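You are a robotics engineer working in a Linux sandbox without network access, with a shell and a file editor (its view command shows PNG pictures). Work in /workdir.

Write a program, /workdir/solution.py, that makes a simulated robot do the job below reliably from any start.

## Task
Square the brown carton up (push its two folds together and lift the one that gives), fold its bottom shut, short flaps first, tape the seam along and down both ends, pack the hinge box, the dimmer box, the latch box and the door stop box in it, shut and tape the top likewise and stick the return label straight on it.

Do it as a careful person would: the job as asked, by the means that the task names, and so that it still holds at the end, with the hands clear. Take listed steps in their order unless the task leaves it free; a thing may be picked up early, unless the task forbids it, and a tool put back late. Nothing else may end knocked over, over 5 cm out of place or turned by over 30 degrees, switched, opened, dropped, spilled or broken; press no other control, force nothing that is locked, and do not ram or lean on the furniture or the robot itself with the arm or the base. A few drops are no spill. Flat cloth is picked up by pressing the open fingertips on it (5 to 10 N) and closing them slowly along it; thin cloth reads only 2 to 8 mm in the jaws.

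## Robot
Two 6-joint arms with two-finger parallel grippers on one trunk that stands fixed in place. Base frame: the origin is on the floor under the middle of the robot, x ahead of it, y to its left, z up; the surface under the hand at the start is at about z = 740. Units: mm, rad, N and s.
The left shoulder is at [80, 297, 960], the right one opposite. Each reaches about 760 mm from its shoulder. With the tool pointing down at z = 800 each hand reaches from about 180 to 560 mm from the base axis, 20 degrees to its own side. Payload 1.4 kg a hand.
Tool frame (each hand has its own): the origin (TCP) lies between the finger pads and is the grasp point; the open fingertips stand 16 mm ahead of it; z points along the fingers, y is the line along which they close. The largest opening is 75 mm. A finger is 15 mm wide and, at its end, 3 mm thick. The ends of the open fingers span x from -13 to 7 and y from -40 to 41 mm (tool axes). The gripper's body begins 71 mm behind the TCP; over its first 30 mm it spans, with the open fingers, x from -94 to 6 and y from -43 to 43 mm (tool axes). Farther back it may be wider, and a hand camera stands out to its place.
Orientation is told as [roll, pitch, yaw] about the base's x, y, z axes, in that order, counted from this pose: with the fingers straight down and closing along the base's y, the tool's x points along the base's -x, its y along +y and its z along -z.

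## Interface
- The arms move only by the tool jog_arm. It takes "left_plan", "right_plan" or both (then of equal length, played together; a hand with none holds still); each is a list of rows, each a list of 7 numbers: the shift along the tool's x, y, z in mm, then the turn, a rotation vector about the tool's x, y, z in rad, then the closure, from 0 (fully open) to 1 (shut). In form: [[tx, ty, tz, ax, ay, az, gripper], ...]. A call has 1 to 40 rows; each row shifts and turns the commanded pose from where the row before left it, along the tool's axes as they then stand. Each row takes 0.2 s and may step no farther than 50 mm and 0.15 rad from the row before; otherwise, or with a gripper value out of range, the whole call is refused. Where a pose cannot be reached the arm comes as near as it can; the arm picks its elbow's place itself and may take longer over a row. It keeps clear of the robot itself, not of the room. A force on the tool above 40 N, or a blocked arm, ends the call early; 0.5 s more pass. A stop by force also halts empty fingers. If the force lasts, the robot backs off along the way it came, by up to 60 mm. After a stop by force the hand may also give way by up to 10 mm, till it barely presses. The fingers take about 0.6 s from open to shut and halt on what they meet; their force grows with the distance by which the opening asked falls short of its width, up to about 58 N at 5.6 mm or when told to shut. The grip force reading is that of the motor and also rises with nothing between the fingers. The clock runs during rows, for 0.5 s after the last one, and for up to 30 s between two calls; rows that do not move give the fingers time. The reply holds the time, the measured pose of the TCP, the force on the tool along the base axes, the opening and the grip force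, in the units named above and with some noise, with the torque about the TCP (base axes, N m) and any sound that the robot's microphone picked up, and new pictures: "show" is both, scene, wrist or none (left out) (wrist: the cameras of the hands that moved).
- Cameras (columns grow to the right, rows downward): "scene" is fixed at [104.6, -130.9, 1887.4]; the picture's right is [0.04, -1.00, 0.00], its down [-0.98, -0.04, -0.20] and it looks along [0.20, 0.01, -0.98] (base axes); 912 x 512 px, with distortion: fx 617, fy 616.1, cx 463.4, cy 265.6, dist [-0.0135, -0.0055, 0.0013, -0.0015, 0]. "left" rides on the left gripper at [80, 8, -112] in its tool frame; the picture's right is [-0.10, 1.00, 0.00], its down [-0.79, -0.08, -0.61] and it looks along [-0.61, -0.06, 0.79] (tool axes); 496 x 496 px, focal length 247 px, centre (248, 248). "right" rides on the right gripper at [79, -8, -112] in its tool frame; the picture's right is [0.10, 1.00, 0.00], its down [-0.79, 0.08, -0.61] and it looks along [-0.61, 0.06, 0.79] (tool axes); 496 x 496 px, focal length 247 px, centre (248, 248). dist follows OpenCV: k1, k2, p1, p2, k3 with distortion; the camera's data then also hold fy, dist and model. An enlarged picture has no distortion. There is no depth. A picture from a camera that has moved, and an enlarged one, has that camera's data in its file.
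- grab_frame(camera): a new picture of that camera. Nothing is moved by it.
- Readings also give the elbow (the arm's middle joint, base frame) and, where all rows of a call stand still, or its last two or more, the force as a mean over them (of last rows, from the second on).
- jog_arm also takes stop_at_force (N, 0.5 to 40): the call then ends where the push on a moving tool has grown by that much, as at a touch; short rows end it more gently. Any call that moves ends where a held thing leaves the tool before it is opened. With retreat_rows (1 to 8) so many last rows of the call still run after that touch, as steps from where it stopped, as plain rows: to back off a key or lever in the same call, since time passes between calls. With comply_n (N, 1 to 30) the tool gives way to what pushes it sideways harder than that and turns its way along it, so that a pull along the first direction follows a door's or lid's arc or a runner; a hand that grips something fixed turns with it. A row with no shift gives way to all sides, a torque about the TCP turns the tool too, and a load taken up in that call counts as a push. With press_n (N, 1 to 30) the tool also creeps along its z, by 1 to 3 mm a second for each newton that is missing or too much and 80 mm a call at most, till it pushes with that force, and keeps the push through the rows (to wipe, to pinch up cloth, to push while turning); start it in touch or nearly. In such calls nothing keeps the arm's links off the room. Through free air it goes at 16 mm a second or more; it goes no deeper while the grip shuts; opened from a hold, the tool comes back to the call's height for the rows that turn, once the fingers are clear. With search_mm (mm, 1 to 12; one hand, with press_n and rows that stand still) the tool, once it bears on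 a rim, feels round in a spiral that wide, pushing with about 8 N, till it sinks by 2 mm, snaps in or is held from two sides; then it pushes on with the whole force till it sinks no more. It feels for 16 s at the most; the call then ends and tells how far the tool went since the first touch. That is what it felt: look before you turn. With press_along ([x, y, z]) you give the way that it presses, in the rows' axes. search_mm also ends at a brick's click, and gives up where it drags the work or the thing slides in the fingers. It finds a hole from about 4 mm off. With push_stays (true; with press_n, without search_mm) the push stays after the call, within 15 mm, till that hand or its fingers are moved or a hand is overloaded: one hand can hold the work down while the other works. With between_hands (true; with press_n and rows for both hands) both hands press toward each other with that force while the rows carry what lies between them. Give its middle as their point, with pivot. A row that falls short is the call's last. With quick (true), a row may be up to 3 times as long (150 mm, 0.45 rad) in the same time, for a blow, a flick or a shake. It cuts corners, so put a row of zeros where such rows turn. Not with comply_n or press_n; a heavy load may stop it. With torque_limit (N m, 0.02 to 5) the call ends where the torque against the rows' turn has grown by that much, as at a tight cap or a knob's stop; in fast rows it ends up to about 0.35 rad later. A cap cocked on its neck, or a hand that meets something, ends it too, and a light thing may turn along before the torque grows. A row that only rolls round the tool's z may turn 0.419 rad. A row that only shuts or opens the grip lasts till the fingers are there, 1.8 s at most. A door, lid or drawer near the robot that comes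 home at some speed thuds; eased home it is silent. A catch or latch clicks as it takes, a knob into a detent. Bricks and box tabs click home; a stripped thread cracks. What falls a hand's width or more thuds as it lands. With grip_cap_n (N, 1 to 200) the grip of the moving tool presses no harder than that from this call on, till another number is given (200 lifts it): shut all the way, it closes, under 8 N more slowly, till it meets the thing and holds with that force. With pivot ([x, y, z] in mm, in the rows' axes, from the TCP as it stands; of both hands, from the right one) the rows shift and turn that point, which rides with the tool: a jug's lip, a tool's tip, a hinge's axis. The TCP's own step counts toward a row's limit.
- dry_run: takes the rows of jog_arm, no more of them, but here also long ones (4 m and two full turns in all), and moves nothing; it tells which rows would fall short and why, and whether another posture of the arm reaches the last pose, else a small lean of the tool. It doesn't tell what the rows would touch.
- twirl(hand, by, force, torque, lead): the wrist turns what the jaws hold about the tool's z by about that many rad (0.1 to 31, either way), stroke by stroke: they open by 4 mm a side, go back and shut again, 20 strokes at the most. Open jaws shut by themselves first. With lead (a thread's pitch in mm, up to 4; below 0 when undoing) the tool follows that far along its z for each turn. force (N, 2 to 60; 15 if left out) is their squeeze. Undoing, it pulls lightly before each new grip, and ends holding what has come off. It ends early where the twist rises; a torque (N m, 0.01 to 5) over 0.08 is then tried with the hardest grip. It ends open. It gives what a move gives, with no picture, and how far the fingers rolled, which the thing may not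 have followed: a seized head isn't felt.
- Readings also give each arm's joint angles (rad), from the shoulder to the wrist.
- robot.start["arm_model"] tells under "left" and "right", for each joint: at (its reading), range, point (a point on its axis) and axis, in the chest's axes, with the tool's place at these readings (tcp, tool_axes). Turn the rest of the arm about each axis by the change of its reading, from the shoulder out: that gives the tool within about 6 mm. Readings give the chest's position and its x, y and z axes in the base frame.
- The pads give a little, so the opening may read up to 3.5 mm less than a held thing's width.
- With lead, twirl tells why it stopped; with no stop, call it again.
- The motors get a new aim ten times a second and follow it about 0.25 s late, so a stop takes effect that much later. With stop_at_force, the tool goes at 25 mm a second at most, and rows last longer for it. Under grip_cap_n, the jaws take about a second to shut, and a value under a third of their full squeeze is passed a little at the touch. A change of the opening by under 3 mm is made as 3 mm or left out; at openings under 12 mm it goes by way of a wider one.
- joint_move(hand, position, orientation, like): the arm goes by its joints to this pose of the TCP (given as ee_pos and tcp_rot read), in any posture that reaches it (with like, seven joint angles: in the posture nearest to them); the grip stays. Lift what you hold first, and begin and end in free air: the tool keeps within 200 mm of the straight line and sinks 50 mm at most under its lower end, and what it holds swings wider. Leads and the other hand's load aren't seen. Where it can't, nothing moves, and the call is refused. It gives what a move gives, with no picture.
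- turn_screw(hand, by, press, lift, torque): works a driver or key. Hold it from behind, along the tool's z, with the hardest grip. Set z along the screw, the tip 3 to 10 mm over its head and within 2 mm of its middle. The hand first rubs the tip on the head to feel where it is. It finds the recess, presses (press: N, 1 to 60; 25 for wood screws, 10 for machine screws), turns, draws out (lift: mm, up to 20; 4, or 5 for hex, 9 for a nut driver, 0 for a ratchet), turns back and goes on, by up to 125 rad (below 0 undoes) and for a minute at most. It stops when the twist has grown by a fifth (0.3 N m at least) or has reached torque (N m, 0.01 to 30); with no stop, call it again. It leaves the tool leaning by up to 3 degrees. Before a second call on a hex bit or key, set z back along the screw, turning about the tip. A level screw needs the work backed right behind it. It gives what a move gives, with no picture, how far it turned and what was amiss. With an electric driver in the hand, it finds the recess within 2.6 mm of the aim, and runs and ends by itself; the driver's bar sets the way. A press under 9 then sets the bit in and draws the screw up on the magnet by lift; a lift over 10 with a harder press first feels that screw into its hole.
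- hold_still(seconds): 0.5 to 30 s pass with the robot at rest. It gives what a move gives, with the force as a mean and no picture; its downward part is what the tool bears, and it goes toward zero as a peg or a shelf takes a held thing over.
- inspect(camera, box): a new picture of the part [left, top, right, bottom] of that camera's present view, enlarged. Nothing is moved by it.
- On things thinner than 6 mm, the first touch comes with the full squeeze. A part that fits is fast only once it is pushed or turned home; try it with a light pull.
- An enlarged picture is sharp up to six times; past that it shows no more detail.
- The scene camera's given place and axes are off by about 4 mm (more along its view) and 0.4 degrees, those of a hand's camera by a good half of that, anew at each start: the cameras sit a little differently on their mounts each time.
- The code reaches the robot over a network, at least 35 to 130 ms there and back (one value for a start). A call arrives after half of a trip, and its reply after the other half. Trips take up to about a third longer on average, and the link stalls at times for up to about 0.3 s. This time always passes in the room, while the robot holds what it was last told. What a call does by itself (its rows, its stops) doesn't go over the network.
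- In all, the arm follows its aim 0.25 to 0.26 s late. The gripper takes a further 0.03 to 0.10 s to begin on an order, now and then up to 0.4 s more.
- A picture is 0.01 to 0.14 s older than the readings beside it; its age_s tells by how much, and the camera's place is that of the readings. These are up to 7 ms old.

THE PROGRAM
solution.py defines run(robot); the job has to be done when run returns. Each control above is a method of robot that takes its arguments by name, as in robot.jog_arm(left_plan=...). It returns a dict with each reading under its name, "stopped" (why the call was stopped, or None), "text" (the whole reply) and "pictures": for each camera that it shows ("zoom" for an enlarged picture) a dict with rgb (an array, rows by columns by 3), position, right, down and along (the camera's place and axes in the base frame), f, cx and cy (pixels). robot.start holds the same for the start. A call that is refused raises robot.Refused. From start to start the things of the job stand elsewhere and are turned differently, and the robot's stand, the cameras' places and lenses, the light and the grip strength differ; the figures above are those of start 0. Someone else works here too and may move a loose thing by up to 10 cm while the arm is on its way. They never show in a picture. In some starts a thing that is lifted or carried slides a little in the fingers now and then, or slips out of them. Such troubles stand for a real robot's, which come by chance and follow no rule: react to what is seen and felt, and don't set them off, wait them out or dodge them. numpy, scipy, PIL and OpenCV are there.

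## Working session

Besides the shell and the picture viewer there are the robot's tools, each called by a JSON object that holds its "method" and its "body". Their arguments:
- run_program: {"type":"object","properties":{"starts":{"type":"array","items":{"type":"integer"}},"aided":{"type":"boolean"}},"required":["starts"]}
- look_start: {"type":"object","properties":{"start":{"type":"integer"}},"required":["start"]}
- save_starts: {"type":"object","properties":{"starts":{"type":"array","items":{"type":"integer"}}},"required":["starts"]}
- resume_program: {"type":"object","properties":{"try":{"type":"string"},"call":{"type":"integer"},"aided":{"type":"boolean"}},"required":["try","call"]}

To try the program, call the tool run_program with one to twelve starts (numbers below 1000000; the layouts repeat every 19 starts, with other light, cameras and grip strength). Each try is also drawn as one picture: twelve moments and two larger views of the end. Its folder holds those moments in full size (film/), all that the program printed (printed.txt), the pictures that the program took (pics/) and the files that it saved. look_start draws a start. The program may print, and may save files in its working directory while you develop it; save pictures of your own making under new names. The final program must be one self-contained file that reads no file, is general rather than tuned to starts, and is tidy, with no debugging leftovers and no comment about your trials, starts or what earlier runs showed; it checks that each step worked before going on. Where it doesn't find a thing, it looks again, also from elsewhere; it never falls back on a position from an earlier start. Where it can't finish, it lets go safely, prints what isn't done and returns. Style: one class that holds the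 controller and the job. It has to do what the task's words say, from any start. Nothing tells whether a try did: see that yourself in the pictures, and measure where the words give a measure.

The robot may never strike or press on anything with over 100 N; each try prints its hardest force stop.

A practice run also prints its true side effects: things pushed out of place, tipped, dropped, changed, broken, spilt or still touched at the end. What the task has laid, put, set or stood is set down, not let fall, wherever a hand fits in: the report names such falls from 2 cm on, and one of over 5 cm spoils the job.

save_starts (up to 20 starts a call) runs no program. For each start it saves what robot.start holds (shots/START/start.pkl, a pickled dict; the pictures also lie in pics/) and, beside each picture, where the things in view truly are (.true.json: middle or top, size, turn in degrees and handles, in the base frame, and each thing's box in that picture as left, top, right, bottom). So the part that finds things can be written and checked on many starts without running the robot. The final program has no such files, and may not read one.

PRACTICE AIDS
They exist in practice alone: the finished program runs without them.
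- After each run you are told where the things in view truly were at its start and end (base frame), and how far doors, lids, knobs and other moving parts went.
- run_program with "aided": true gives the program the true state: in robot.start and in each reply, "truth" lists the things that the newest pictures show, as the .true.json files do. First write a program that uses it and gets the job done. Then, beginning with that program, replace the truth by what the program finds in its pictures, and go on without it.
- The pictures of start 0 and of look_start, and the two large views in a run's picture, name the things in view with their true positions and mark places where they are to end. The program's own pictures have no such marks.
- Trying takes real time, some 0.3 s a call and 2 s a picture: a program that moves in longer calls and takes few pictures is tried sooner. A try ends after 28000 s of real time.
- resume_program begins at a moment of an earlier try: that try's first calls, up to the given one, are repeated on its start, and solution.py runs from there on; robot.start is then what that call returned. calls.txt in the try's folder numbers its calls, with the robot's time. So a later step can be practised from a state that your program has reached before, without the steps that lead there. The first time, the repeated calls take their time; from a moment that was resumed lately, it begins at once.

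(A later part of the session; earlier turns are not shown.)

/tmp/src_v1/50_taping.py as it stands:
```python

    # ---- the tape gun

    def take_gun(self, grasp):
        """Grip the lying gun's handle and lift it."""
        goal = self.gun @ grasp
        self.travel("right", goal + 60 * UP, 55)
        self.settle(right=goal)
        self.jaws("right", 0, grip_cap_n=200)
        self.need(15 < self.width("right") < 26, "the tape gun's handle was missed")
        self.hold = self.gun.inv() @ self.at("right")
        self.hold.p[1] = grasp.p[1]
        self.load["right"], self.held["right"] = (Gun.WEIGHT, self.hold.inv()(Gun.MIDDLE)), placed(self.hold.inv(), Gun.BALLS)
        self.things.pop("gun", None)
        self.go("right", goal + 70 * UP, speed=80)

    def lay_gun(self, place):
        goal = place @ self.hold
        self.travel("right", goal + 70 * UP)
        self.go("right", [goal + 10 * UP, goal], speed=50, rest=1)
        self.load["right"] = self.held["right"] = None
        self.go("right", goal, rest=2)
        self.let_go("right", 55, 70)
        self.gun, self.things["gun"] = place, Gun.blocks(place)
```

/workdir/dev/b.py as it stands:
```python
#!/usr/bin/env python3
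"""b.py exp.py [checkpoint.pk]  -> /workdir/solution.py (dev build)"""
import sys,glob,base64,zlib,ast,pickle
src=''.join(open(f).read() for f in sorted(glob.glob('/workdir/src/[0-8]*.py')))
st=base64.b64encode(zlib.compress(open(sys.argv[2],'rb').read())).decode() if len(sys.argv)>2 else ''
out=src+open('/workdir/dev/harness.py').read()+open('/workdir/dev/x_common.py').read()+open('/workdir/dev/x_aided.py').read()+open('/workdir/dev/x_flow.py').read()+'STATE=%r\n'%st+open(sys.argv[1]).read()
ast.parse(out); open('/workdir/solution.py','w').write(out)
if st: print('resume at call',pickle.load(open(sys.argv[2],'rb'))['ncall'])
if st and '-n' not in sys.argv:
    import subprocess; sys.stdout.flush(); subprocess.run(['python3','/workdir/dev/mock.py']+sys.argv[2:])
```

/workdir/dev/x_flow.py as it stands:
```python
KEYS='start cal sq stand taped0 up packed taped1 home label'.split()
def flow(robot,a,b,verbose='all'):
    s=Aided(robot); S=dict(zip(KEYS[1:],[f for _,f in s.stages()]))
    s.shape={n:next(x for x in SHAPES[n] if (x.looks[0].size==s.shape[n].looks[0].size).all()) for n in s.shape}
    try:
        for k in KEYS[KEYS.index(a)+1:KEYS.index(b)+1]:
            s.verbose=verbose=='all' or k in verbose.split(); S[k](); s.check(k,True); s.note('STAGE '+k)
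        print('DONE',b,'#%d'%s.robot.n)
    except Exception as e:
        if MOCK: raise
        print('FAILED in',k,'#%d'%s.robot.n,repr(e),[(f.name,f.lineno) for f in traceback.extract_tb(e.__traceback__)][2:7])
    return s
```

```bash
cd /workdir && cat src/45_folding.py src/50_taping.py
```

```text
    # ---- flaps

    NEAR_STYLES = list(product((12, 18, 25), (-35, -55, -70), (0, 10, -10, 20, 30)))  # cant, place along the flap, lean

    @staticmethod
    def astride(hand, wall, lean, cant=0.0):
        """Tool axes that point down a wall and close across it, the wrist leaning toward the shoulder."""
        along = wall.R[:, 1] * np.sign(wall.R[:, 1] @ (wall.p - vec(60, 300 * SIDE[hand], 0)))
        return rot(wall.R[:, 1] * np.radians(cant)) @ pointing(heading(along), 90 - lean)

    def pinch(self, *hands):
        self.move(**{h: self.aim(h) for h in hands}, grip=1.0, rest=3, grip_cap_n=200)
        self.need(min(self.width(h) for h in hands) > 1.0, "a flap was missed")

    def let_go(self, hand, opening=40, rise=50):
        self.jaws(hand, opening, rest=1)
        self.go(hand, [self.raised(hand, rise / 2), self.raised(hand, rise)], speed=100)

    def take_ends(self, spot, hands=HANDS):
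        """Pinch the short flaps and set the carton square on a spot."""
        stages, grasps = [self.carton] + [self.carton.moved(self.carton.spot.toward(spot, t), 90) for t in np.linspace(0.125, 1, 8)], {}
        for hand in hands:
            def way(lean, k=HANDS.index(hand)):
                poses = [Pose(c.flap(k)(0, SIDE[hand] * 27, 74), self.astride(hand, c.wall(k)[0], lean)) for c in stages]
                return [poses[0] + (0, 0, 40)] + poses

            grasps[hand] = way(*self.choose(hand, way, product((20, 28, 36, 44, 12, 52)), self.blocks("carton", *self.packed()), 55,
                                            enough=6, least=-4, what="taking a short flap"))
        self.approach_carton(**{h: (grasps[h][0], 55) for h in hands})
        self.move(**{h: grasps[h][1] for h in hands}, speed=70)
        self.pinch(*hands)
        self.move(**{h: grasps[h][2:] for h in hands}, speed=60, spin=20, rest=1)
        self.put_carton(stages[-1])
        self.point = {h: vec(0, 0, 16) for h in HANDS}

    def tuck(self, hand, k):
        """Push a short flap in, far enough past shut to make up for its springing back. The other hand holds the carton."""
        wall, other = self.carton.wall(k)[0], OTHER[hand]
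        hold = self.aim(other).ahead(0)

        def pose(lean, angle):
            radius, opening = np.interp(angle, (100, 134), (60, 36)), min(4 + angle, 36)
            flap = self.carton.flap(k, 1, angle)
            point = flap(0, SIDE[hand] * 27, radius)
            goal = tip_at(point - wall.R[:, 0] * opening / 2, self.astride(hand, wall, lean))
            return goal.pushing(-flap.R[:, 0] * min(240, 15 * angle) / radius, point)

        lean, = self.choose(hand, lambda lean: [pose(lean, a) for a in (30, 85, 134)], product((10, 18, 26, 32)),
                            self.blocks("carton", *self.packed()) + self.carton.blocks()[6:8], 36, self.balls(other), enough=5, least=-8, what="a short flap")
        angles = [a for a in (5, 12, 20, 30, 42, 55, 70, 85, 100, 112, 122) if a > self.carton.upper[k]]
        if angles[0] > 30:
            self.travel(hand, pose(lean, angles[0]).ahead(0) + 50 * UP, 36)
        for angle in angles + ([127, 128] if self.packed() else [130, 134]):
            goal = pose(lean, angle)
            self.firm(**{hand: goal, other: hold.pushing(-goal.push[:3] * (1, 1, 0) - 5 * UP)}, free={other: UP},
                      grip={hand: 1 - min(4 + angle, 36) / 75})
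            self.note("push", angle)
            self.on_track(hand)
            self.carton.upper[k] = max(0, angle - 52)
        self.ease()
        self.move(**{hand: [pose(lean, 112), pose(lean, 85).ahead(0)], other: hold}, speed=90)
        self.let_go(hand, 36, 100)
        self.carton.upper[k] = 78

    def keel(self, cant):
        """The shut right fingers with their long back edge level on both short flaps."""
        R = self.carton.pose.R @ rz(90) @ rx(cant) @ pointing(0, 50, 180)
        return Pose(self.carton.pose(-22, 52, Carton.SHORT + 1) - R @ vec(-8, 0, 16), R)

    def on_side(self, k, y, R, angle, opening=0.0, push=0.0, slant=0.0):
        """The outer pad's end on a long flap, pushing down on it at a slant toward the seam."""
        side = 1 - 2 * (k % 2)
        point = self.carton.flap(k, 1, angle)(min(opening, 2), side * y, 66)
        outward = R[:, 1] * np.sign(side * R[:, 1] @ self.carton.pose.R[:, 0])
        force = self.carton.pose.R @ ry(side * slant) @ UP * -push
        return tip_at(point - outward * opening / 2, R).pushing(force, point)

    def on_far(self, lean, angle, tilt, *push):
        return self.on_side(2, 94, self.carton.pose.R @ ry(-tilt) @ pointing(-90, 90 - lean), angle, *push)

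    def on_near(self, cant, y, lean, angle, *push):
        return self.on_side(3, y, self.carton.pose.R @ ry(-cant) @ pointing(90, 90 - lean, 180), angle, *push)

    def fold_in(self):
        """Fold the short flaps in and the far flap half over them, and turn the carton onto the spot for taping.
        The hands stay on the long flaps."""
        upright = [hand for hand, angle in zip(HANDS, self.carton.upper) if angle < 30]
        if upright:
            self.take_ends(self.fold_spot, upright)
        if self.carton.upper[0] < 75:
            self.tuck("left", 0)
        around, far, near = self.blocks("carton", *self.packed()), self.on_far, self.on_near

        def turned(pose, t=1.0, spot=self.tape_spot):
            turn = self.carton.spot.toward(spot, t) @ self.carton.spot.inv()
            return Pose(turn(pose.p), turn.R @ pose.R, np.r_[turn.R @ pose.push[:3], turn.R @ pose.push[3:]])

        def turn_to(spot, *hands):
            self.move(**{h: [turned(self.aim(h), t, spot) for t in np.linspace(0.125, 1, 8)] for h in hands}, speed=50, spin=15, rest=1)
            self.put_carton(self.carton.moved(spot))

        lean, = self.choose("left", lambda lean: [far(lean, 0, 0), far(lean, 42, 42), turned(far(lean, 42, 42))],
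                            product((42, 36, 30, 24)), around, 20, enough=6, what="the far flap")
        self.travel("left", far(lean, self.carton.upper[2], 0) + 45 * UP, 56)
        self.go("left", [far(lean, self.carton.upper[2], 0), far(lean, 0, 0)], speed=70)
        self.pinch("left")
        if not upright:
            turn_to(self.fold_spot, "left")
        carton = self.carton
        if carton.upper[1] < 75:
            self.tuck("right", 1)
        keel = self.keel(*self.choose("right", lambda cant: [self.keel(cant) + up * UP for up in (100, 0)], product((0, -8, -14)),
                                      around + carton.blocks()[6:8], 0, enough=4, least=-8, what="the short flaps"))
        self.travel("right", keel + 100 * UP, 0)
        self.point["right"] = keel.inv()(carton.pose(-22, 0, Carton.SHORT))
        for up, force in ((15, 0), (2, 2), (0, 3), (0, 3)):
            self.firm(right=(keel + up * UP).pushing(-force * UP, keel(self.point["right"])), cap=5)
            self.note("keel")
        self.go("left", [far(lean, angle, angle, 0, 6, 8) for angle in range(0, 43, 6)], speed=60, spin=25)
        self.note("far")
        self.on_track("left")
        self.ease()
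        self.go("right", [keel + 15 * UP, keel + 95 * UP])
        carton.upper[2], self.point["right"] = 42, vec(0, 0, 16)
        option = self.choose("right", lambda *o: [near(25, *o[1:], 0).ahead(-40), near(*o, 0)] + [turned(near(*o, a, 36)) for a in (0, 35, 90)],
                             self.NEAR_STYLES, around, 40, enough=10, what="the near flap")
        self.travel("right", near(25, *option[1:], 0).ahead(-40), 50)
        self.go("right", [near(*option, 0), near(*option, -option[0])], speed=70)
        self.pinch("right")
        turn_to(self.tape_spot, *HANDS)
        self.note("turned")

    def press_shut(self):
        """Press the long flaps down, the far one first. The left hand stays on both."""
        carton, around, far, near = self.carton, self.blocks("carton", *self.packed()), self.on_far, self.on_near
        begin = np.minimum(carton.upper, 50)
        lean, = self.choose("left", lambda lean: [far(lean, 42, 42), far(lean, 90, -10)], product((42, 36, 30, 24)), around, 20, enough=6,
                            what="the far flap")
        hold = self.aim("right") if self.grip["right"] == 1 else None
        styles = sorted(self.NEAR_STYLES, key=lambda o: near(*o, -o[0]).off(hold, 100)) if hold else self.NEAR_STYLES
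        option = self.choose("right", lambda *o: [near(*o, a, 36) for a in (begin[3], 35, 90)], styles, around, 40, enough=4, what="the near flap")
        beside = near(*option, begin[3], 0 if hold else 22) + 6 * UP
        if not hold:
            self.travel_both(left=(far(lean, begin[2], 36, 30) + 50 * UP, 30), right=(near(25, *option[1:], begin[3], 22) + 40 * UP, 36))
        for angle in (42, 46, 52, 60, 70, 80, 90, 91, 92):
            if angle >= begin[2] if hold else angle > max(50, begin[2]):
                opening = np.interp(angle, (42, 46, 60, 91, 92), (0, 20, 36, 36, 0))
                goal = far(lean, min(angle, 91), np.interp(angle, (46, 90), (42, -10)), opening, 8, (0.85 if hold else 0.4) * (90 - angle))
                helper = {"right": hold.pushing(-goal.push[:3] * (0.7, 0.7, 0) - 4 * UP)} if hold else {}
                self.firm(left=goal, **helper, grip={"left": 1 - opening / 75}, free={"right": UP})
                self.note("far", angle)
                self.need(self.at("left").p[2] < goal.p[2] + 18, "the far flap jammed")
                carton.upper[2] = min(angle, 90)
        self.ease()
        hold = far(lean, 90, -10)
        self.move(left=hold.pushing(-20 * UP, hold(0, 0, 16)), right=beside, grip={"right": 1 - 36 / 75}, rest=1)
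        hold = self.resting("left")
        for angle in (0, 8, 16, 26, 38, 50, 64, 78, 90, 90):
            if angle >= begin[3]:
                goal = near(*option, angle, 36, min(8, 3 + angle / 6), 0.55 * (90 - angle))
                self.firm(right=goal, left=hold.pushing(-goal.push[:3] * (0.6, 0.6, 0) - 20 * UP, hold(0, 0, 16)),
                          free={"left": UP, "right": carton.flap(3, 1, angle).R[:, 2]})
                self.note("near", angle)
                self.need(self.at("right").p[2] < goal.p[2] + 20, "the near flap jammed")
                carton.upper[3] = angle
        self.ease()
        self.go("left", far(lean, 90, -10, 0, 8))
        self.go("left", far(lean, 90, -10, 44, 8), grip=1 - 44 / 75, speed=50, rest=1)
        self.move(left=far(lean, 90, 0, 44).pushing(-18 * UP, carton.pose(0, 94, 52)))
        self.go("right", [self.aim("right").ahead(0), self.raised("right", 50)], speed=80)
        self.note("pin")
        carton.upper[:2] = 90

    # ---- the tape gun

    def move_gun(self, spot, grasp):
        def step():
            if self.carried["right"] or self.take("right", "gun", grasp):
                self.set_down("right", spot)
                self.find("gun")

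        self.repeat(step, lambda: self.spots["gun"].off(spot, 120) < 28 and not self.carried["right"], "moving the tape gun", ["right"])

    def gun_rest(self):
        """A place where the gun lies turned so that the hand can grip it both ways round."""
        blocks = self.blocks("table", "gun") + self.zone[3:]

        def rating(spot, beat):
            place = spot @ Gun.LYING
            worst = min(self.on_table(spot.p) - 30, self.on_table(place.p), *[distance(placed(place + up * UP, Gun.BALLS), blocks) - 6 for up in (0, 45)])
            way = [spot @ grasp + up * UP for grasp in (Gun.BACKHAND, Gun.FOREHAND) for up in (0, 75)] if worst > beat else []
            return min(worst, self.rate("right", way, blocks, 55, beat=beat))

        places = [spot_at(x, y, yaw) for x, y, yaw in
                  sorted(product(range(220, 640, 20), range(-620, -150, 20), range(-110, 131, 10)), key=lambda o: np.hypot(o[0] - 350, o[1] + 300))]
        place, room = self.best(places, rating, 14)
        self.note("rest", place.p, place.yaw(), room)
        self.need(room > 0, "there is no room to turn the tape gun")
        return place

    def plan_stroke(self, carton, hold, blocks):
        """The gun's tilt down the last wall, the left hand's pose that steadies the carton meanwhile, and their rating."""
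        hold = Gun.LYING.inv() @ hold
        kept, self.held["right"] = self.held["right"], placed(hold.inv(), Gun.BALLS)
        found = []
        for tilt in (46, 58, 70):
            way = [carton @ Pose((0, y, z), Gun.upright(t)) @ hold for y, z, t in ((-150, 10, 5), (-135, 70, 5), (142, 70, tilt), (142, 12, tilt))]
            other = np.vstack([self.balls("right", pose, 20) for pose in way[2:]])
            poses = (tip_at(carton(66, y, Carton.HALF[2] + 3), pointing(bearing, dip, roll))
                     for dip, roll, y, bearing in product((48, 36, 26), (0, -45, -90), (20, 70, -30), (-85, -100, -70)))
            steady, rating = self.best(poses, lambda p, beat: self.rate("left", [p], blocks, 0, other, beat=beat), 15)
            found.append((tilt, steady, min(rating, self.rate("right", way, blocks, 20))))
            if found[-1][2] >= 15:
                break
        self.held["right"] = kept
        return max(found, key=lambda plan: plan[2])

    def tape(self):
        """Draw the gun up the right end, along the seam and down the left end, while the left hand holds the carton."""
        carton = self.carton.pose
        holder = [self.resting("left"), 18.0]
        last_tilt, steady, _ = self.plan_stroke(carton, self.hold["right"], self.blocks("carton"))
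        wall, top = Carton.HALF[1] + Gun.ROLLER - 4, Carton.HALF[2] + Gun.ROLLER

        def gun(y, z, tilt):
            return carton @ Pose((0, y, z), Gun.upright(tilt)) @ Gun.LYING.inv() @ self.hold["right"]

        def roll(y, z, tilt, ahead=0.0, up=0.0, free=None):
            force, self.point["right"] = carton.R @ vec(0, ahead, up), self.hold["right"].inv()(Gun.LYING.p)
            hold = holder[0].pushing(-holder[1] * UP - force * (0.5, 0.5, 0), holder[0](0, 0, 16))
            self.need(self.firm(right=gun(y, z, tilt).pushing(force, carton(0, y, z)), left=hold, cap=6,
                                free={"left": UP, **({"right": carton.R[:, free]} if free else {})}), "the tape gun was stopped")
            self.note("roll", y, z, carton.inv()(self.at("right")(self.point["right"])))
            self.on_track("right", within=26)
            return carton.inv()(self.at("right")(self.point["right"]))

        self.travel("right", gun(-wall - 24, 20, 5))
        self.find_held("right")
        self.find_carton()
        carton = self.carton.pose
        for gap, force in ((18, 0), (9, 0), (5, 0), (1, 2), (0, 5), (0, 7)):
            roll(-wall - gap, 6, 5, force, 0, force and 1)
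        for z, force in ((15, 6), (24, 6), (33, 6), (39, 6), (42, 5), (43, 1.5), (54, 0.5), (66, 0)):
            roll(-wall, z, 5, force, 1, force and 1)
        for _ in range(4):
            if roll(3 - wall, top + 6, 5, 0, 1)[2] > top + 2:
                break
        roll(13 - wall, top + 5, 10)
        for y, force in ((-114, 0), (-113, 3), (-112, 7), (-98, 7), (-80, 7), (-60, 7), (-40, 7), (-20, 7), (0, 7)):
            roll(y, top, 15, 0.1 * force, -force, 2)
        self.ease("left")
        self.go("left", [holder[0], holder[0] + 35 * UP], speed=60)
        self.travel("left", steady + 30 * UP, 0)
        self.go("left", [steady, steady.pushing(-16 * UP, steady(0, 0, 16))], speed=60)
        holder[:] = self.resting("left"), 16.0
        for y in (0, 20, 40, 60, 80, 97, 108, 113):
            roll(y, top, np.interp(y, (0, 97), (20, last_tilt)), 0.7, -7, 2)
        roll(114, top + 2, last_tilt)
        for y, z in ((wall + 3, top + 3), (wall + 9, top - 8), (wall + 8, 42), (wall + 5, 40)):
            roll(y, z, last_tilt)
        for z, force in ((40, 2), (40, 6), (32, 6), (24, 6), (15, 6), (8, 6)):
            roll(wall, z, last_tilt, -force, -0.1 * force, 1)
        roll(wall + 6, 8, 30, -3, 0, 1)  # the blade comes onto the tape
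        roll(wall + 20, 25, 40)
        self.ease()
        self.move(left=[steady, steady + 35 * UP], right=gun(wall + 20, 90, 40), speed=80)
        self.point["right"] = vec(0, 0, 16)

    def taped(self):
        """Whether the flaps lie shut, with tape all along the seam and down both ends."""
        if self.see_carton().upper.min() < 85:
            return False
        carton, (_, wall, top) = self.carton.pose, Carton.HALF
        strips = [(UP, [(0, y, top) for y in range(-110, 111, 20)])] + [
            (carton.R[:, 1] * end, [(0, end * wall, z) for z in (42, 34, 26, 20)]) for end in (1, -1)]
        for hand, (facing, strip) in zip(HANDS, strips[1:]):
            self.watch(hand, carton(strip[0]), facing=facing)
        views, bare = self.screened(self.views_of(carton.p, 200)), 0
        for facing, strip in strips:
            points, contrasts = carton(vec(strip)[:, None] + np.outer((-48, 48, -8, 8), (1, 0, 0))), [np.full(len(strip), np.nan)]
            for view in views:
                pixels, seen = view.sees(points)
                shades = np.log(view.sample(pixels, cv2.blur(view.rgb, (3, 3))) + 8.0)
                shades[~seen | (unit(view.pose.p - points) @ facing < 0.15)] = np.nan
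                contrasts.append(np.fmax(*np.fmin.reduce(norm(shades[:, 2:, None] - shades[:, None, :2]), 2).T))
            self.note("tint", np.fmax.reduce(contrasts) * 100)
            bare += np.sum(np.fmax.reduce(contrasts) < 0.12)
        return bare < 2

    def seal(self):
        """Shut the upper flaps and tape them."""
        try:
            if self.carton.upper[2] < 25:
                self.fold_in()
            self.press_shut()
            self.repeat(lambda: self.take("right", "gun", Gun.BACKHAND), lambda: self.carried["right"], "taking the tape gun", ["right"])
            self.tape()
        except Failed:
            self.carton, self.guesses = self.carton.sprung(), [self.carton] * int(self.carton.upper.min() > 85)
            raise
        self.guesses = [self.carton.sprung()]
        self.move_gun(self.rest, Gun.BACKHAND)
```

```bash
cd /workdir && cat src/60_packing.py src/70_label.py; cat dev/f.sh; ls dev; cat dev/aided.py 2>/dev/null | head -120
```

```text
    # ---- the boxes

    def grasps(self, name, tilts=(-32, -40, -25), shifts=(0, -8, 8), leans=(0,)):
        """Poses of the tool across a box, from its spot: by default those with which the hand fits into the carton."""
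        length, _, height = self.shape[name].looks[0].size
        return [Pose(R=rz(turn)) @ Pose((shift, 0, max(20.5, height - 10) + abs(lean) / 4), rx(lean) @ pointing(0, 90 + tilt))
                for lean, shift, tilt, turn in product(leans, shifts, tilts, (0, 180)) if abs(shift) < length / 2 - 13]

    def best_grasp(self, name, spot, grasps):
        blocks, opening = self.blocks("table", name), self.shape[name].width + 14
        return self.best(grasps, lambda grasp, beat: self.rate("left", [spot @ grasp + up * UP for up in (0, 30, 65)], blocks, opening,
                                                               beat=max(beat, -3)), 5)

    def rake(self, name):
        """Draw a box that is out of reach nearer, with the fingertips over its far edge."""
        box = self.things[name][0]
        outward = unit((box.pose.p - SHOULDER) * (1, 1, 0))
        across = box.pose.R[:, 1] * np.sign(box.pose.R[:, 1] @ outward)
        edge = box.pose.p + across * box.size[1] / 2 + UP * box.size[2] / 2

        def way(over, dip, roll):
            R = pointing(heading(outward + across), dip, roll)
            hook = Pose(edge + R[:, 2] * (over - 16) + UP * 6 / cos(dip), R)
            return [hook + 25 * UP, hook, hook - 100 * unit(outward + across)]

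        above, hook, drawn = way(*self.choose("left", way, product((16, 10), (55, 45, 38, 32), (0, 45, -45, 90, -90)), self.blocks(name), 0,
                                              touching=30, enough=4, what="the " + name))
        self.travel("left", above, 0)
        self.go("left", [hook, hook.pushing(-2 * UP), drawn.pushing(-2 * UP - outward), drawn + 40 * UP], speed=45)
        self.put(name, self.spots[name] + (drawn.p - hook.p))

    def shift_box(self, name):
        """Move a box out of the carton's way, to a place from where it can be packed."""
        grasp, room = self.best_grasp(name, self.spots[name],
                                      self.grasps(name, (-15, -30, 0, -42, 15, -52, 30), (0, 12, -12, 21, -21, 28, -28), (0, 14, -14)))
        if room < 1:
            return self.rake(name)
        balls, blocks, packing = self.shape[name].balls, self.blocks("table", name) + self.zone, self.grasps(name, shifts=(0,))

        def rating(place, beat):
            worst = min((distance(placed(place, balls), blocks) - 20) / 3, self.on_table(place.p) - 30)
            for grasps in ([grasp], packing):
                if worst > max(beat, 0):
                    worst = min(worst, self.best_grasp(name, place, grasps)[1])
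            return worst

        turn = heading(grasp.R[:, 1]) - 90
        places = [Pose(SHOULDER + rz(azimuth) @ vec(radius, 0, 0), rz(azimuth - turn + skew)) for skew, radius, azimuth in
                  product((0, 40, -40, 80, -80), (380, 350, 410, 320, 440, 290, 470, 500, 530), sorted(range(-20, 61, 4), key=lambda a: abs(a - 15)))]
        place, room = self.best(places, rating, 5)
        self.note("shift", name, place.p, place.yaw(), room)
        self.need(room > 0, "there is no free place for the %s" % name)
        if self.take("left", name, grasp):
            self.set_down("left", place)
            self.find(name)

    def in_carton(self, point):
        carton = self.carton
        return bool(carton and carton.height == Carton.ON_BOTTOM and (abs(carton.pose.inv()(point)) < Carton.HALF)[:2].all())

    def far_end(self):
        """The end of the carton away from the left shoulder: only there has the hand room to set a box down."""
        return -np.sign(self.carton.spot.inv()(SHOULDER)[1])

    def way_in(self):
        """The way of the held box down between the flaps, to a corner at the far end."""
        name, carton, end, hold = self.carried["left"], self.carton, self.far_end(), self.hold["left"]
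        length, width, _ = self.shape[name].looks[0].size
        blocks = carton.blocks()[:8] + self.blocks("table", "carton")

        def way(pitch, inner, gap, lean, side):
            R = ry(-side * lean) @ rx(end * pitch) @ rz(90 + 90 * end - heading(hold.R[:, 1]))
            place = Pose((side * (width / 2 + gap), end * (length / 2 + inner), 2 * Carton.BOARD + (width * sin(lean) + length * abs(sin(pitch))) / 2), R)
            return [carton.spot @ (place + (-side * inward, 0, up)) for inward, up in ((20, 200), (14, 130), (2, 50), (0, 14), (0, 0))]

        def rating(option, beat):
            places = way(*option)[::-1]
            room = distance(placed(places[0], self.shape[name].balls), blocks) - 7
            return room if room <= beat else min(room, self.rate("left", [p @ hold for p in places], blocks, width + 3, beat=beat))

        option, room = self.best(product((0, 7, -7, 14, -14), (8, 13, 4), (12, 17, 7, 2), (6, 11, 0), (1, -1)), rating, 5)
        self.note("way", name, option, room)
        self.need(room > -7, "there is no room for the %s in the carton" % name)
        return way(*option)

    def loose(self):
        """The boxes that are not packed, the nearest first."""
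        return sorted((name for name in BOXES if not self.in_carton(self.spots[name].p)), key=lambda name: norm(self.spots[name].p - SHOULDER))

    def packed(self):
        return [name for name in BOXES if name not in self.loose()]

    def put_carton(self, carton):
        """Note where the carton is, with the boxes in it."""
        for name in self.packed():
            self.put(name, carton.spot @ self.carton.spot.inv() @ self.spots[name])
        self.carton = carton

    def look_in(self):
        """See from above how the boxes lie in the carton."""
        def over(dip):
            return [self.carton.spot @ tip_at((-10, 0, 220), pointing(90 * self.far_end(), dip))]

        self.travel("left", *over(*self.choose("left", over, product((85, 78, 70, 60)), self.blocks(), 75, enough=3, what="a look")), 75)
        views = self.views_of(self.carton.pose.p, 260)
        self.find_carton(views)
        for name in self.packed():
            if not self.search(name, views, self.spots[name].p, 0):
                self.find(name)

    def turn_carton(self, spot):
        self.take_ends(spot, ["left"])
        self.let_go("left")
        self.look_in()

    def pack_next(self):
        """Take the next step of packing: two boxes go in at one end, then the carton is turned for the other two."""
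        self.find_carton()
        if sum(self.carton.spot.inv()(self.spots[name].p)[1] * self.far_end() > 0 for name in self.packed()) > 1:
            return self.turn_carton(self.pack_spots[int(self.far_end() < 0)])
        for name in self.loose():
            grasp, room = self.best_grasp(name, self.spots[name], self.grasps(name))
            if room > 0:
                if self.take("left", name, grasp):
                    self.set_down("left")
                    self.look_in()
                return
        self.shift_box(self.loose()[0])

    # ---- the label

    @staticmethod
    def hanging(place, bend):
        """The label, from where it is pinched: flat in its first third, and bending down from there."""
        parts, edge = [], place @ Pose((-5, 0, 0))
        for turn in (0, bend, bend / 4):
            edge = edge @ Pose(R=ry(turn)) @ Pose((38, 0, 0))
            parts.append(Block(edge @ Pose((-19, 0, 0)), (38, 76, 0.6), "white"))
        return parts

    def label_place(self):
        """The middle of the near flap."""
        return self.carton.pose @ Pose((-43, 0, Carton.HALF[2]), rz(-90))

    def swivel(self, spot):
        """Turn the shut carton to the left, with a push on each long wall."""
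        stages, ways = [self.carton.moved(self.carton.spot.toward(spot, t)) for t in np.linspace(0, 1, 7)], {}
        for k, hand in enumerate(HANDS, 2):
            def way(lean):
                walls = [(stages[0], 22, 85), (stages[0], 22, 25), *[(c, 3, 25) for c in stages], (stages[-1], 22, 25), (stages[-1], 22, 85)]
                return [tip_at(c.wall(k)[0](gap, 85, up), self.astride(hand, c.wall(k)[0], lean)) for c, gap, up in walls]

            ways[hand] = way(*self.choose(hand, way, product((20, 32, 8, 44, -5)), self.blocks("carton", *BOXES), 0, enough=8, what="a turn"))
        self.approach_carton(**{h: (ways[h][0], 0) for h in HANDS})
        self.move(**ways, speed=50, spin=20)
        self.put_carton(stages[-1])

    def stick_label(self):
        """Take the label by its free end, lay it on the near flap from the other end on, and press it down with the left hand."""
        top, blocks = self.label_place(), self.blocks("label") + self.things["label"][1:]

        def picking(hold, dip):
            pinch = self.spots["label"] @ LABEL.pose @ Pose((-52, 0, 2), ry(dip))
            return [(pinch @ hold).ahead(-38), pinch @ hold, pinch @ hold + self.spots["label"].R @ vec(-25, 0, 75)]

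        def laying(hold, dip):
            heights = (95, 66, 52, 38, 25, 33 * sin(dip))
            return [top @ Pose((57 - np.sqrt(108 ** 2 - min(up, 60) ** 2), 0, up), ry(dip)) @ hold for up in heights]

        def pressing(bearing, dip, roll, x=36, up=3):
            return tip_at(top(x, 0, up), pointing(bearing, dip, roll))

        def plan(roll, bearing):
            hold = Pose(R=pointing(bearing, 0, roll))
            found = [self.best(dips, lambda dip, beat: self.rate("right", way(hold, dip), blocks, 24, touching=45, beat=beat), 5)
                     for way, dips in ((picking, (20, 26, 32, 40, 48, 56)), (laying, (20, 26, 32, 40)))]
            other, around = self.balls("right", laying(hold, found[1][0])[-1], 24), self.blocks("carton")
            found.append(self.best(product((-50, -20, -80, 10), (50, 65, 38), (0, 90, -90)),
                                   lambda style, beat: self.rate("left", [pressing(*style), pressing(*style, 50, 60)], around, 0, other, beat=beat), 8))
            return hold, *zip(*found)

        plans = (plan(*option) for option in product((90, -90), (0, 12, -12, 24, -24)))
        (hold, (steep, dip, style), rooms), room = self.best(plans, lambda plan, _: min(plan[2]), 5)
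        self.note("label", steep, dip, style, rooms)
        self.need(room > -3, "the hands have no room for the label")
        before = picking(hold, steep)[0]
        self.travel("right", before, 24)
        self.need(self.find("label") < 12, "the label was moved")
        self.travel("right", before, 24)
        _, pinch, lifted = picking(hold, steep)
        self.settle(within=1.5, right=pinch)
        self.jaws("right", 0, grip_cap_n=200)
        self.go("right", lifted, speed=40)
        self.note("lifted")
        self.need(self.width("right") > 0.05, "the label was missed")
        self.watch("left", top(0, 0, 70), facing=unit(UP + top.R[:, 0]))
        self.held["right"] = placed(hold.inv(), chain((30, 0, 0, 30), (80, 0, -15, 38), 3))
        self.travel("right", laying(hold, dip)[0] + 25 * UP, speed=150)
        self.settle(within=1.5, right=laying(hold, dip)[0])
        tool, views = self.at("right"), self.screened(self.views_of(top(0, 0, 70), 130))
        x, score = fit(views, lambda x: self.hanging(tool @ hold.inv() @ Pose((*x[:2], 0), rz(x[2])), x[3]), [(0, 0, 0, 18)], (5, 5, 6, 12), 16)
        self.note("hanging", x, score * 100)
        self.held["right"] = None
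        x *= score > 0.35
        way = laying(Pose((*x[:2], 0), rz(x[2])).inv() @ hold, dip)
        trim = self.settle(within=1.2, right=way[0])["right"]
        self.travel("left", pressing(*style, 75, 70), 0)
        for pose in way[1:]:
            self.go("right", pose + trim, speed=30, rest=1)
            self.note("lay")
        self.go("left", pressing(*style, 36, 15), speed=60)
        self.dab(pressing(*style))
        self.jaws("right", 10)
        self.note("opened")
        back = top.R @ vec(-45, 0, 3)
        self.go("right", [way[-1] + back, way[-1] + back + 60 * UP], speed=40)
        self.note("away")
        self.watch("right", top.p)
        for x in (0, -38):
            self.go("left", [self.aim("left").ahead(0) + 22 * UP, pressing(*style, x, 25)], speed=60)
            self.dab(pressing(*style, x))
        self.go("left", [self.aim("left").ahead(0), self.raised("left", 50)], speed=60)

    def dab(self, pose):
        self.go("left", [pose, pose.pushing(-9 * UP, pose(0, 0, 16))], speed=50, rest=4)
        self.note("dab")

    def labelled(self):
        """Whether the label is seen lying straight on the carton."""
        self.see_carton()
        top = self.label_place()
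        x, score = fit(self.screened(self.views_of(top.p, 150)), lambda x: [Block(top @ Pose((*x[:2], 0.5), rz(x[2])), LABEL.size, "white")],
                       [(0, 0, 0)], (20, 20, 15))
        self.note("labelled", x, score * 100)
        if score > 0.4 and abs(x[2]) > 8:
            print("The label lies %.0f degrees askew." % abs(x[2]))
        return score > 0.4
#!/bin/bash
# f.sh run from to [verbose steps] [-n]
echo "def run(robot): flow(robot,'$2','$3','${4:-all}')" > /tmp/flow.py
if [ $2 = start ]; then python3 /workdir/dev/b.py /tmp/flow.py; else
python3 /workdir/dev/b.py /tmp/flow.py /workdir/runs/$1*/ck_$2.pk $5 | grep -v '^# '; fi
b.py
b.sh
ba.py
ba2.py
ba3.py
base.py
call.sh
clean.py
e1.py
e10.py
e11.py
e12.py
e13.py
e14.py
e15.py
e16.py
e17.py
e18.py
e2.py
e3.py
e4.py
e5.py
e6.py
e7.py
e8.py
e9.py
ed.py
f.sh
ft.py
harness.py
ke.py
kin.py
lib.py
m2.sh
mock.py
mockall.py
mont.py
notes.sh
plan.py
reg_all.py
reg_carton.py
tools.py
v.py
x_aided.py
x_common.py
x_flow.py
```

```bash
cd /workdir && cat dev/harness.py; cat dev/b.py; cat dev/notes.sh; cat /tmp/flow.py
```

```text
import contextlib,json,pickle,base64,zlib,time,traceback
from PIL import Image
np.set_printoptions(precision=1,suppress=True,linewidth=200)
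MOCK=False
class Counter:
    def __init__(s,robot,n): s.__dict__.update(r=robot,n=n,start=robot.start,Refused=robot.Refused,truth=robot.start.get('truth'),log=open('log.txt','w'))
    def __getattr__(s,k):
        f=getattr(s.r,k)
        def g(**kw):
            r=f(**kw); s.n+=1
            if r.get('truth'): s.truth=r['truth']
            s.log.write('#%d %s %s | %s\n'%(s.n,k,{a:(len(b) if a.endswith('plan') else b) for a,b in kw.items()},r['text'].replace('\n',' ')[:1500])); s.log.flush()
            if r.get('stopped'): print('  [%d] STOP'%s.n,r['stopped'][:90])
            if 'out of reach' in r['text']: print('  [%d] SHORT'%s.n,r['text'].split('out of reach')[1][:140])
            return r
        return g
def P(*a): print(*[np.round(v,1) if isinstance(v,(float,np.floating)) else v for v in a])
def I(v): return '('+','.join('%d'%round(x) for x in v)+')'
class Dev(Job):
    def __init__(s,robot):
        s.views=0
        if STATE:
            d=pickle.loads(zlib.decompress(base64.b64decode(STATE)))
            s.__dict__.update(dec(d)); s.robot=Counter(robot,s.ncall); s.last=dict(s.last,**{k:v for k,v in robot.start.items() if k.startswith(('left_','right_','time'))})
            if 'goal' not in s.__dict__: s.goal={h:s.corrected(h,s.sent[h]) for h in HANDS}; s.load={h:None for h in HANDS}
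            if 'things' not in s.__dict__: s.things={}; s.carton=None; s.held={h:None for h in HANDS}
            if 'scene' not in s.__dict__: s.scene=s.scene0; s.lens={h:View(h,dict(rgb=np.zeros((496,496,3)),right=(1,0,0),down=(0,1,0),along=(0,0,1),position=(0,0,0),f=247,cx=248,cy=248)) for h in HANDS}
            if 'extra' not in s.__dict__: s.extra={h:np.zeros(3) for h in HANDS}; s.point={h:vec(0,0,16) for h in HANDS}
        else: Job.__init__(s,Counter(robot,0))
    def check(s,name,quiet=False):
        s.ncall=s.robot.n; d={k:v for k,v in s.__dict__.items() if k not in('robot','seen')}
        d['last']={k:v for k,v in s.last.items() if k not in('pictures','truth')}
        pickle.dump(enc(d),open('ck_%s.pk'%name,'wb'))
        if not quiet: print('CK',name,'call',s.robot.n,'t=%.0f'%s.last['time'])
    def look(s,camera,box=None):
        v=Job.look(s,camera,box); v.call=s.robot.n; v.arms={h:(s.at(h),s.width(h)) for h in HANDS}
        pickle.dump(enc({k:x for k,x in v.__dict__.items() if k!='rgb'}),open('v%03d.pk'%s.robot.n,'wb')); cv2.imwrite('v%03d.png'%s.robot.n,v.rgb[...,::-1])
        pickle.dump(s.robot.truth,open('t%03d.pk'%s.robot.n,'wb')); v.truth=s.robot.truth
        return v
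    def snap(s,name,cam='scene',at=None,r=260):
        box=None
        if at is not None:
            v=s.scene if cam=='scene' else s.look(cam); u=v.project(vec(at)); k=r*v.f[0]/norm(vec(at)-v.pose.p); h=vec(k*v.size[0]/v.size[1],k); h=h/max(1,(2*h/v.size).max())
            u=np.clip(u,h,v.size-h); box=[*(u-h),*(u+h)]
        v=s.look(cam,box); Image.fromarray(v.rgb).save(name+'.png'); return v
    def note(s,*a):
        s.noted=a
        with open('notes.txt','a') as f, contextlib.redirect_stdout(f):
            s.rep('#%d '%s.robot.n+' '.join(str(np.round(v,1) if not isinstance(v,str) else v) for v in a),end='')
            if (getattr(s,'verbose',0) or a[0].startswith(('TROUBLE','STAGE','pin','turned','away'))) and a[0] not in('search','carton','held','tint') and s.carton: s.snap('n%03d'%s.robot.n,at=s.carton.pose.p); s.ang()
            else: print()
    def choose(s,hand,make,options,blocks,*a,**k):
        t=time.time(); options=list(options); least=k.pop('least',0); o=Job.choose(s,hand,make,options,blocks,*a,least=-999,**k); kk={x:y for x,y in k.items() if x!='what'}; r=s.rate(hand,make(*o),blocks,*a,**kk)
        if r<k.get('enough',15)-3 or MOCK: print('#' if r>=least else '!!',hand,k.get('what'),[round(float(v)) if np.isscalar(v) and not isinstance(v,str) else '.' for v in o],'%.0f (%.1fs)'%(r,time.time()-t))
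        if r<least and not MOCK: raise Failed('no room for %s'%k.get('what'))
        return o
    def need(s,*a):
        if not a[0]: s.note('TROUBLE '+a[1]); print('  [%d] %s'%(s.robot.n,a[1]) if not MOCK else '!! '+a[1] if 'room' in a[1] or 'free' in a[1] else '#')
        if not MOCK: Job.need(*a)
    def T(s): return {t['name'].replace('brown carton ',''):t for t in s.robot.truth or []}
    def ang(s,tag=''):
        T=s.T(); c=T.get('brown carton',{})
        print('  ',tag,' '.join('%s=%d'%(''.join(w[0] for w in k.replace('back','B').split()),t['now']) for k,t in sorted(T.items()) if 'now' in t and abs(t['now'])>2 and k not in('back wall',) and not(k=='right wall' and 'left wall' in T)),I(c.get('centre',[])),c.get('yaw'))
    def rep(s,tag='',hs=HANDS,end='\n'):
        o='%s'%tag
        for h in hs:
            a,c=s.at(h),s.aim(h); o+=' |%s e%s P%s w%.0f'%(h[0],I(a(s.point[h])-c(s.point[h])),I(c.push[:3]),s.width(h))
        print(o,end=end)
    def play(s,plans,**o):
        for h,pl in plans.items():
            m=min(s.room(h,p) for p,g in pl)
            if m<0: print('  !! room',h,round(m,1),'call',s.robot.n+1)
            if m<-8 and not MOCK: raise Failed('out of reach')
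        r=Job.play(s,plans,**o)
        with open('k.txt','a') as f:
            for h in plans: f.write(json.dumps([s.robot.n,h,list(inverse(h,s.sent[h])[0]),list(inverse(h,s.read(h))[0]),s.last[h+'_force'],s.last[h+'_ft_torque']])+'\n')
        return r
def enc(o):
    if isinstance(o,Pose): return ('POSE',o.p,o.R,o.push)
    if isinstance(o,(Block,Carton,Shape)): return ('OBJ',type(o).__name__,enc(o.__dict__))
    if isinstance(o,View): return ('VIEW',enc({k:v for k,v in o.__dict__.items() if k not in('rgb','maps','grid','depth','arm_depth')}))
    if isinstance(o,dict): return {k:enc(v) for k,v in o.items()}
    if isinstance(o,(list,tuple)): return type(o)(enc(v) for v in o)
    return o
def dec(o):
    if isinstance(o,tuple) and o and isinstance(o[0],str) and o[0]=='OBJ':
        v=object.__new__(globals()[o[1]]); v.__dict__.update(dec(o[2])); return v
    if isinstance(o,tuple) and o and isinstance(o[0],str) and o[0]=='POSE': return Pose(*o[1:])
    if isinstance(o,tuple) and o and isinstance(o[0],str) and o[0]=='VIEW':
        v=View.__new__(View); v.__dict__.update(dec(o[1])); return v
    if isinstance(o,dict): return {k:dec(v) for k,v in o.items()}
    if isinstance(o,(list,tuple)): return type(o)(dec(v) for v in o)
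    return o
#!/usr/bin/env python3
"""b.py exp.py [checkpoint.pk]  -> /workdir/solution.py (dev build)"""
import sys,glob,base64,zlib,ast,pickle
src=''.join(open(f).read() for f in sorted(glob.glob('/workdir/src/[0-8]*.py')))
st=base64.b64encode(zlib.compress(open(sys.argv[2],'rb').read())).decode() if len(sys.argv)>2 else ''
out=src+open('/workdir/dev/harness.py').read()+open('/workdir/dev/x_common.py').read()+open('/workdir/dev/x_aided.py').read()+open('/workdir/dev/x_flow.py').read()+'STATE=%r\n'%st+open(sys.argv[1]).read()
ast.parse(out); open('/workdir/solution.py','w').write(out)
if st: print('resume at call',pickle.load(open(sys.argv[2],'rb'))['ncall'])
if st and '-n' not in sys.argv:
    import subprocess; sys.stdout.flush(); subprocess.run(['python3','/workdir/dev/mock.py']+sys.argv[2:])
#!/bin/bash
# notes.sh run from to
awk -v a=$2 -v b=$3 '{n=substr($1,2)+0; if(n>=a&&n<=b) print}' /workdir/runs/$1*/notes.txt | sed -E 's/  +/ /g; s/ P\(0,0,0\)//g'
def run(robot):
    s=Aided(robot); s.get_ready(); s.see_carton(); s.attempt=0
    for ll,rl,lifts in ((28,24,(0,2,4,6)),(28,10,(0,2,4,6)),(14,24,(3,))):
      style={'left':(0,25,ll),'right':(0,35,rl)}
      for lift in lifts:
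        def ready(h,spot): return s.on_fold(h,spot,2,*style[h],(0,9*SIDE[h],0))
        s.travel_both(**{h:(ready(h,s.carton.spot)+70*UP,40*(h=='right')) for h in HANDS}); s.find_carton(); spot=s.carton.spot
        trim=s.settle(**{h:ready(h,spot)+lift*UP*(h=='right') for h in HANDS})
        def sq(square,force):
            toward=unit(s.fold_at("left",square)-s.fold_at("right",square))
            g={"left":s.on_fold("left",spot,square,*style["left"],force=(0,-force*toward[1],-0.7)),"right":s.on_fold("right",spot,square,*style["right"],(0,0,lift),force*toward)}
            s.move(**{h:g[h]+trim[h] for h in HANDS},speed=35,rest=2); return norm(s.at("left")(s.point["left"])-s.at("right")(s.point["right"]))
        z=lambda:s.at('right')(s.point['right'])[2]-TABLE
        sq(2,0); o='L%d R%d lift %d z %.1f'%(ll,rl,lift,z()); sq(2,3); o+=' %.1f'%z(); b=sq(2,8); o+=' %.1f span %.0f:'%(z(),b)
        if b>380:
          sq(10,8)
          for f in (11,14,17,20,24,28):
            sp=sq(11,f); s.look('scene'); T=s.T(); a=[min(T[k]['now'],180-T[k]['now']) for k in ('left wall','right wall','back wall') if k in T]
            o+=' %d(%.0f)'%(f,sp-b)
            if a and a[0]>4: o+=' GAVE %.0f'%a[0]; break
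            if sp<365: break
          o+=' F%s%s'%(I(s.force('left')),I(s.force('right')))
          o+=' back %.0f'%(sq(10,8)-b); sq(2,6); sq(2,0)
        print(o); s.move(**{h:[ready(h,spot)+3*UP,ready(h,spot)+70*UP] for h in HANDS})
```

```bash
cd /workdir && cat dev/m2.sh; cat dev/clean.py; ls runs | tail -15; grep -l folds /tmp/mock_*.txt
```

```text
#!/bin/bash
# mock on two cores
cd /workdir; L=(${@:-0 1 2 3 4 5 6 7 8 9 10 11 12 13 14 15 16 17})
printf '%s\n' ${L[@]} | OMP_NUM_THREADS=1 OPENBLAS_NUM_THREADS=1 xargs -P2 -I{} sh -c 'python3 dev/mockall.py {} > /tmp/mock_{}.txt 2>&1'
for l in ${L[@]}; do cat /tmp/mock_$l.txt; done | sed -E "s/ +/ /g; s/ 740\. ?//g; s/\.[0-9]?//g; s/ box//g; s/'//g; s/shift //g" | cut -c1-330
import glob,re,ast
src=''.join(open(f).read() for f in sorted(glob.glob('/workdir/src/*.py')))
src=re.sub(r'(?m)^ *self\.note\(.*\)\n','',src); src=re.sub(r'\n{4,}','\n\n\n',src); ast.parse(src); assert 'note(' not in src
open('/workdir/solution.py','w').write(src); print(src.count('\n'),'lines')
073_start13
073_start14
073_start15
073_start16
073_start17
073_start9
074_start0
074_start14
074_start2
074_start5
074_start6
074_start9
075_start10
075_start2
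075_start5
/tmp/mock_17.txt
```

```bash
cd /workdir && for r in 2 5 10; do echo == $r; grep -E '^L' runs/075_start$r/printed.txt | cut -c1-170; done; cat dev/x_flow.py; grep -n "class Aided" -A25 dev/x_aided.py | cut -c1-220
```

```text
== 2
L28 R24 lift 0 z 3.1 4.8 5.8 span 391: 11(-3) 14(-5) 17(-8) 20(-10) 24(-14) 28(-18) GAVE 9 F(3,26,4)(0,-23,2) back -1
L28 R24 lift 2 z 6.0 8.2 8.8 span 392: 11(-2) 14(-4) 17(-7) 20(-9) 24(-12) 28(-16) F(0,25,2)(-1,-23,0) back 1
L28 R24 lift 4 z 8.8 10.7 12.2 span 392: 11(-2) 14(-5) GAVE 8 F(-1,12,2)(-1,-12,-1) back -0
L28 R24 lift 6 z 9.9 12.5 13.1 span 392: 11(-2) GAVE 5 F(-2,9,3)(0,-9,-2) back 0
L28 R10 lift 0 z 5.1 6.4 6.7 span 391: 11(-2) 14(-4) 17(-7) 20(-9) 24(-13) GAVE 4 F(3,21,3)(-3,-22,0) back 1
L28 R10 lift 2 z 6.1 6.4 7.3 span 392: 11(-2) 14(-4) 17(-7) 20(-9) 24(-13) 28(17) F(2,2,-1)(-6,-7,1) back -105
L28 R10 lift 4 z 9.4 11.5 29.3 span 307:
L28 R10 lift 6 z 8.6 12.2 27.2 span 317:
L14 R24 lift 3 z 8.0 9.4 15.4 span 317:
== 5
L28 R24 lift 0 z 3.2 6.6 7.5 span 394: 11(-2) 14(-4) 17(-6) 20(-9) 24(-12) 28(-15) F(3,24,4)(-4,-24,0) back 0
L28 R24 lift 2 z 4.8 6.9 7.2 span 395: 11(-3) 14(-5) 17(-7) 20(-9) 24(-12) 28(-15) F(2,24,6)(-4,-24,1) back -0
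L28 R24 lift 4 z 7.2 9.7 11.1 span 394: 11(-2) 14(-5) GAVE 9 F(1,13,6)(-2,-11,0) back -1
L28 R24 lift 6 z 9.9 12.6 13.7 span 394: 11(-2) 14(-5) GAVE 10 F(0,11,6)(-2,-11,-1) back -1
L28 R10 lift 0 z 4.2 7.0 6.9 span 394: 11(-2) 14(-5) 17(-7) 20(-9) 24(-12) 28(22) F(2,2,1)(-4,-3,1) back -118
L28 R10 lift 2 z 8.3 9.2 23.8 span 324:
L28 R10 lift 4 z 8.2 9.0 23.2 span 328:
L28 R10 lift 6 z 8.0 10.5 24.3 span 331:
L14 R24 lift 3 z 8.2 9.1 20.1 span 327:
== 10
L28 R24 lift 0 z 4.0 5.2 5.4 span 400: 11(-2) 14(-4) GAVE 10 F(0,14,3)(-1,-12,-1) back -1
L28 R24 lift 2 z 7.4 7.7 8.2 span 400: 11(-2) GAVE 5 F(-1,13,4)(-2,-10,-1) back -1
L28 R24 lift 4 z 8.1 8.9 9.4 span 401: 11(-2) 14(-5) GAVE 10 F(0,15,3)(-2,-11,0) back -2
L28 R24 lift 6 z 9.1 10.2 9.9 span 400: 11(-91) F(0,0,1)(-1,1,-2) back -77
L28 R10 lift 0 z 3.6 4.3 4.5 span 400: 11(-2) 14(-4) 17(-6) GAVE 10 F(0,17,3)(-2,-14,0) back -1
L28 R10 lift 2 z 6.6 6.7 6.9 span 400: 11(-3) GAVE 10 F(-2,12,5)(-2,-9,-1) back -1
L28 R10 lift 4 z 11.8 16.7 29.0 span 325:
L28 R10 lift 6 z 10.6 14.8 24.8 span 332:
L14 R24 lift 3 z 7.1 8.3 8.7 span 400: 11(-1) 14(-5) GAVE 11 F(-4,15,7)(1,-10,1) back -1
KEYS='start cal sq stand taped0 up packed taped1 home label'.split()
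def flow(robot,a,b,verbose='all'):
    s=Aided(robot); S=dict(zip(KEYS[1:],[f for _,f in s.stages()]))
    s.shape={n:next(x for x in SHAPES[n] if (x.looks[0].size==s.shape[n].looks[0].size).all()) for n in s.shape}
    try:
        for k in KEYS[KEYS.index(a)+1:KEYS.index(b)+1]:
            s.verbose=verbose=='all' or k in verbose.split(); S[k](); s.check(k,True); s.note('STAGE '+k)
        print('DONE',b,'#%d'%s.robot.n)
    except Exception as e:
        if MOCK: raise
        print('FAILED in',k,'#%d'%s.robot.n,repr(e),[(f.name,f.lineno) for f in traceback.extract_tb(e.__traceback__)][2:7])
    return s
1:class Aided(Dev):
2-    flipped=property(lambda s:s.carton.lower.min()>80)
3-    def look(s,*a):
4-        v=Dev.look(s,*a); s.seen={**getattr(s,'seen',{}),**{t['name'].replace('brown carton ',''):t for t in v.truth or []}}; return v
5-    def play(s,*a,**k): s.seen={}; return Dev.play(s,*a,**k)
6-    def true_carton(s,T):
7-        c=s.carton; K={'left':0,'right':1,'back':3 if s.flipped else 2,'front':2 if s.flipped else 3}; T=dict(T); up,lo=c.upper.copy(),c.lower.copy(); sq=c.square
8-        if 'brown carton' in T: T['front wall']=T['brown carton']
9-        for n,t in T.items():
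10-            w=n.split()
11-            if n in('left wall','right wall','back wall'): sq=t['now'] if (w[0]!='back')!=s.flipped else 180-t['now']
12-            if w[-1]=='flap': (up if (w[1]=='bottom')!=s.flipped else lo)[K[w[0]]]=t['now']
13-        def res(x):
14-            m=Carton(spot_at(*x),c.height,sq,up,lo); r=[(x[2]-c.spot.yaw())*.01]
15-            for n,t in T.items():
16-                w=n.split()
17-                if w[-1]=='wall': r+=list(m.wall(K[w[0]])[0].p-t['centre'])
18-                if w[-1]=='flap': r+=list(m.flap(K[w[0]],1 if (w[1]=='bottom')!=s.flipped else -1)(0,0,42.5)-t['centre'])
19-            return r
20-        o=least_squares(res,[*c.spot.p[:2],c.spot.yaw()]); return Carton(spot_at(*o.x),c.height,sq,up,lo),np.abs(o.fun).max()
21-    def find_carton(s,*a,**k):
22-        if MOCK: return 0
23-        s.check('c%03d'%s.robot.n,True)
24-        try: return Job.find_carton(s,*a,**k)
25-        finally:
26-            e=s.carton; o=' carton #%d %s sq%d sc%d'%(s.robot.n,I([*e.spot.p[:2],e.spot.yaw()]),e.square,s.noted[-1])
```

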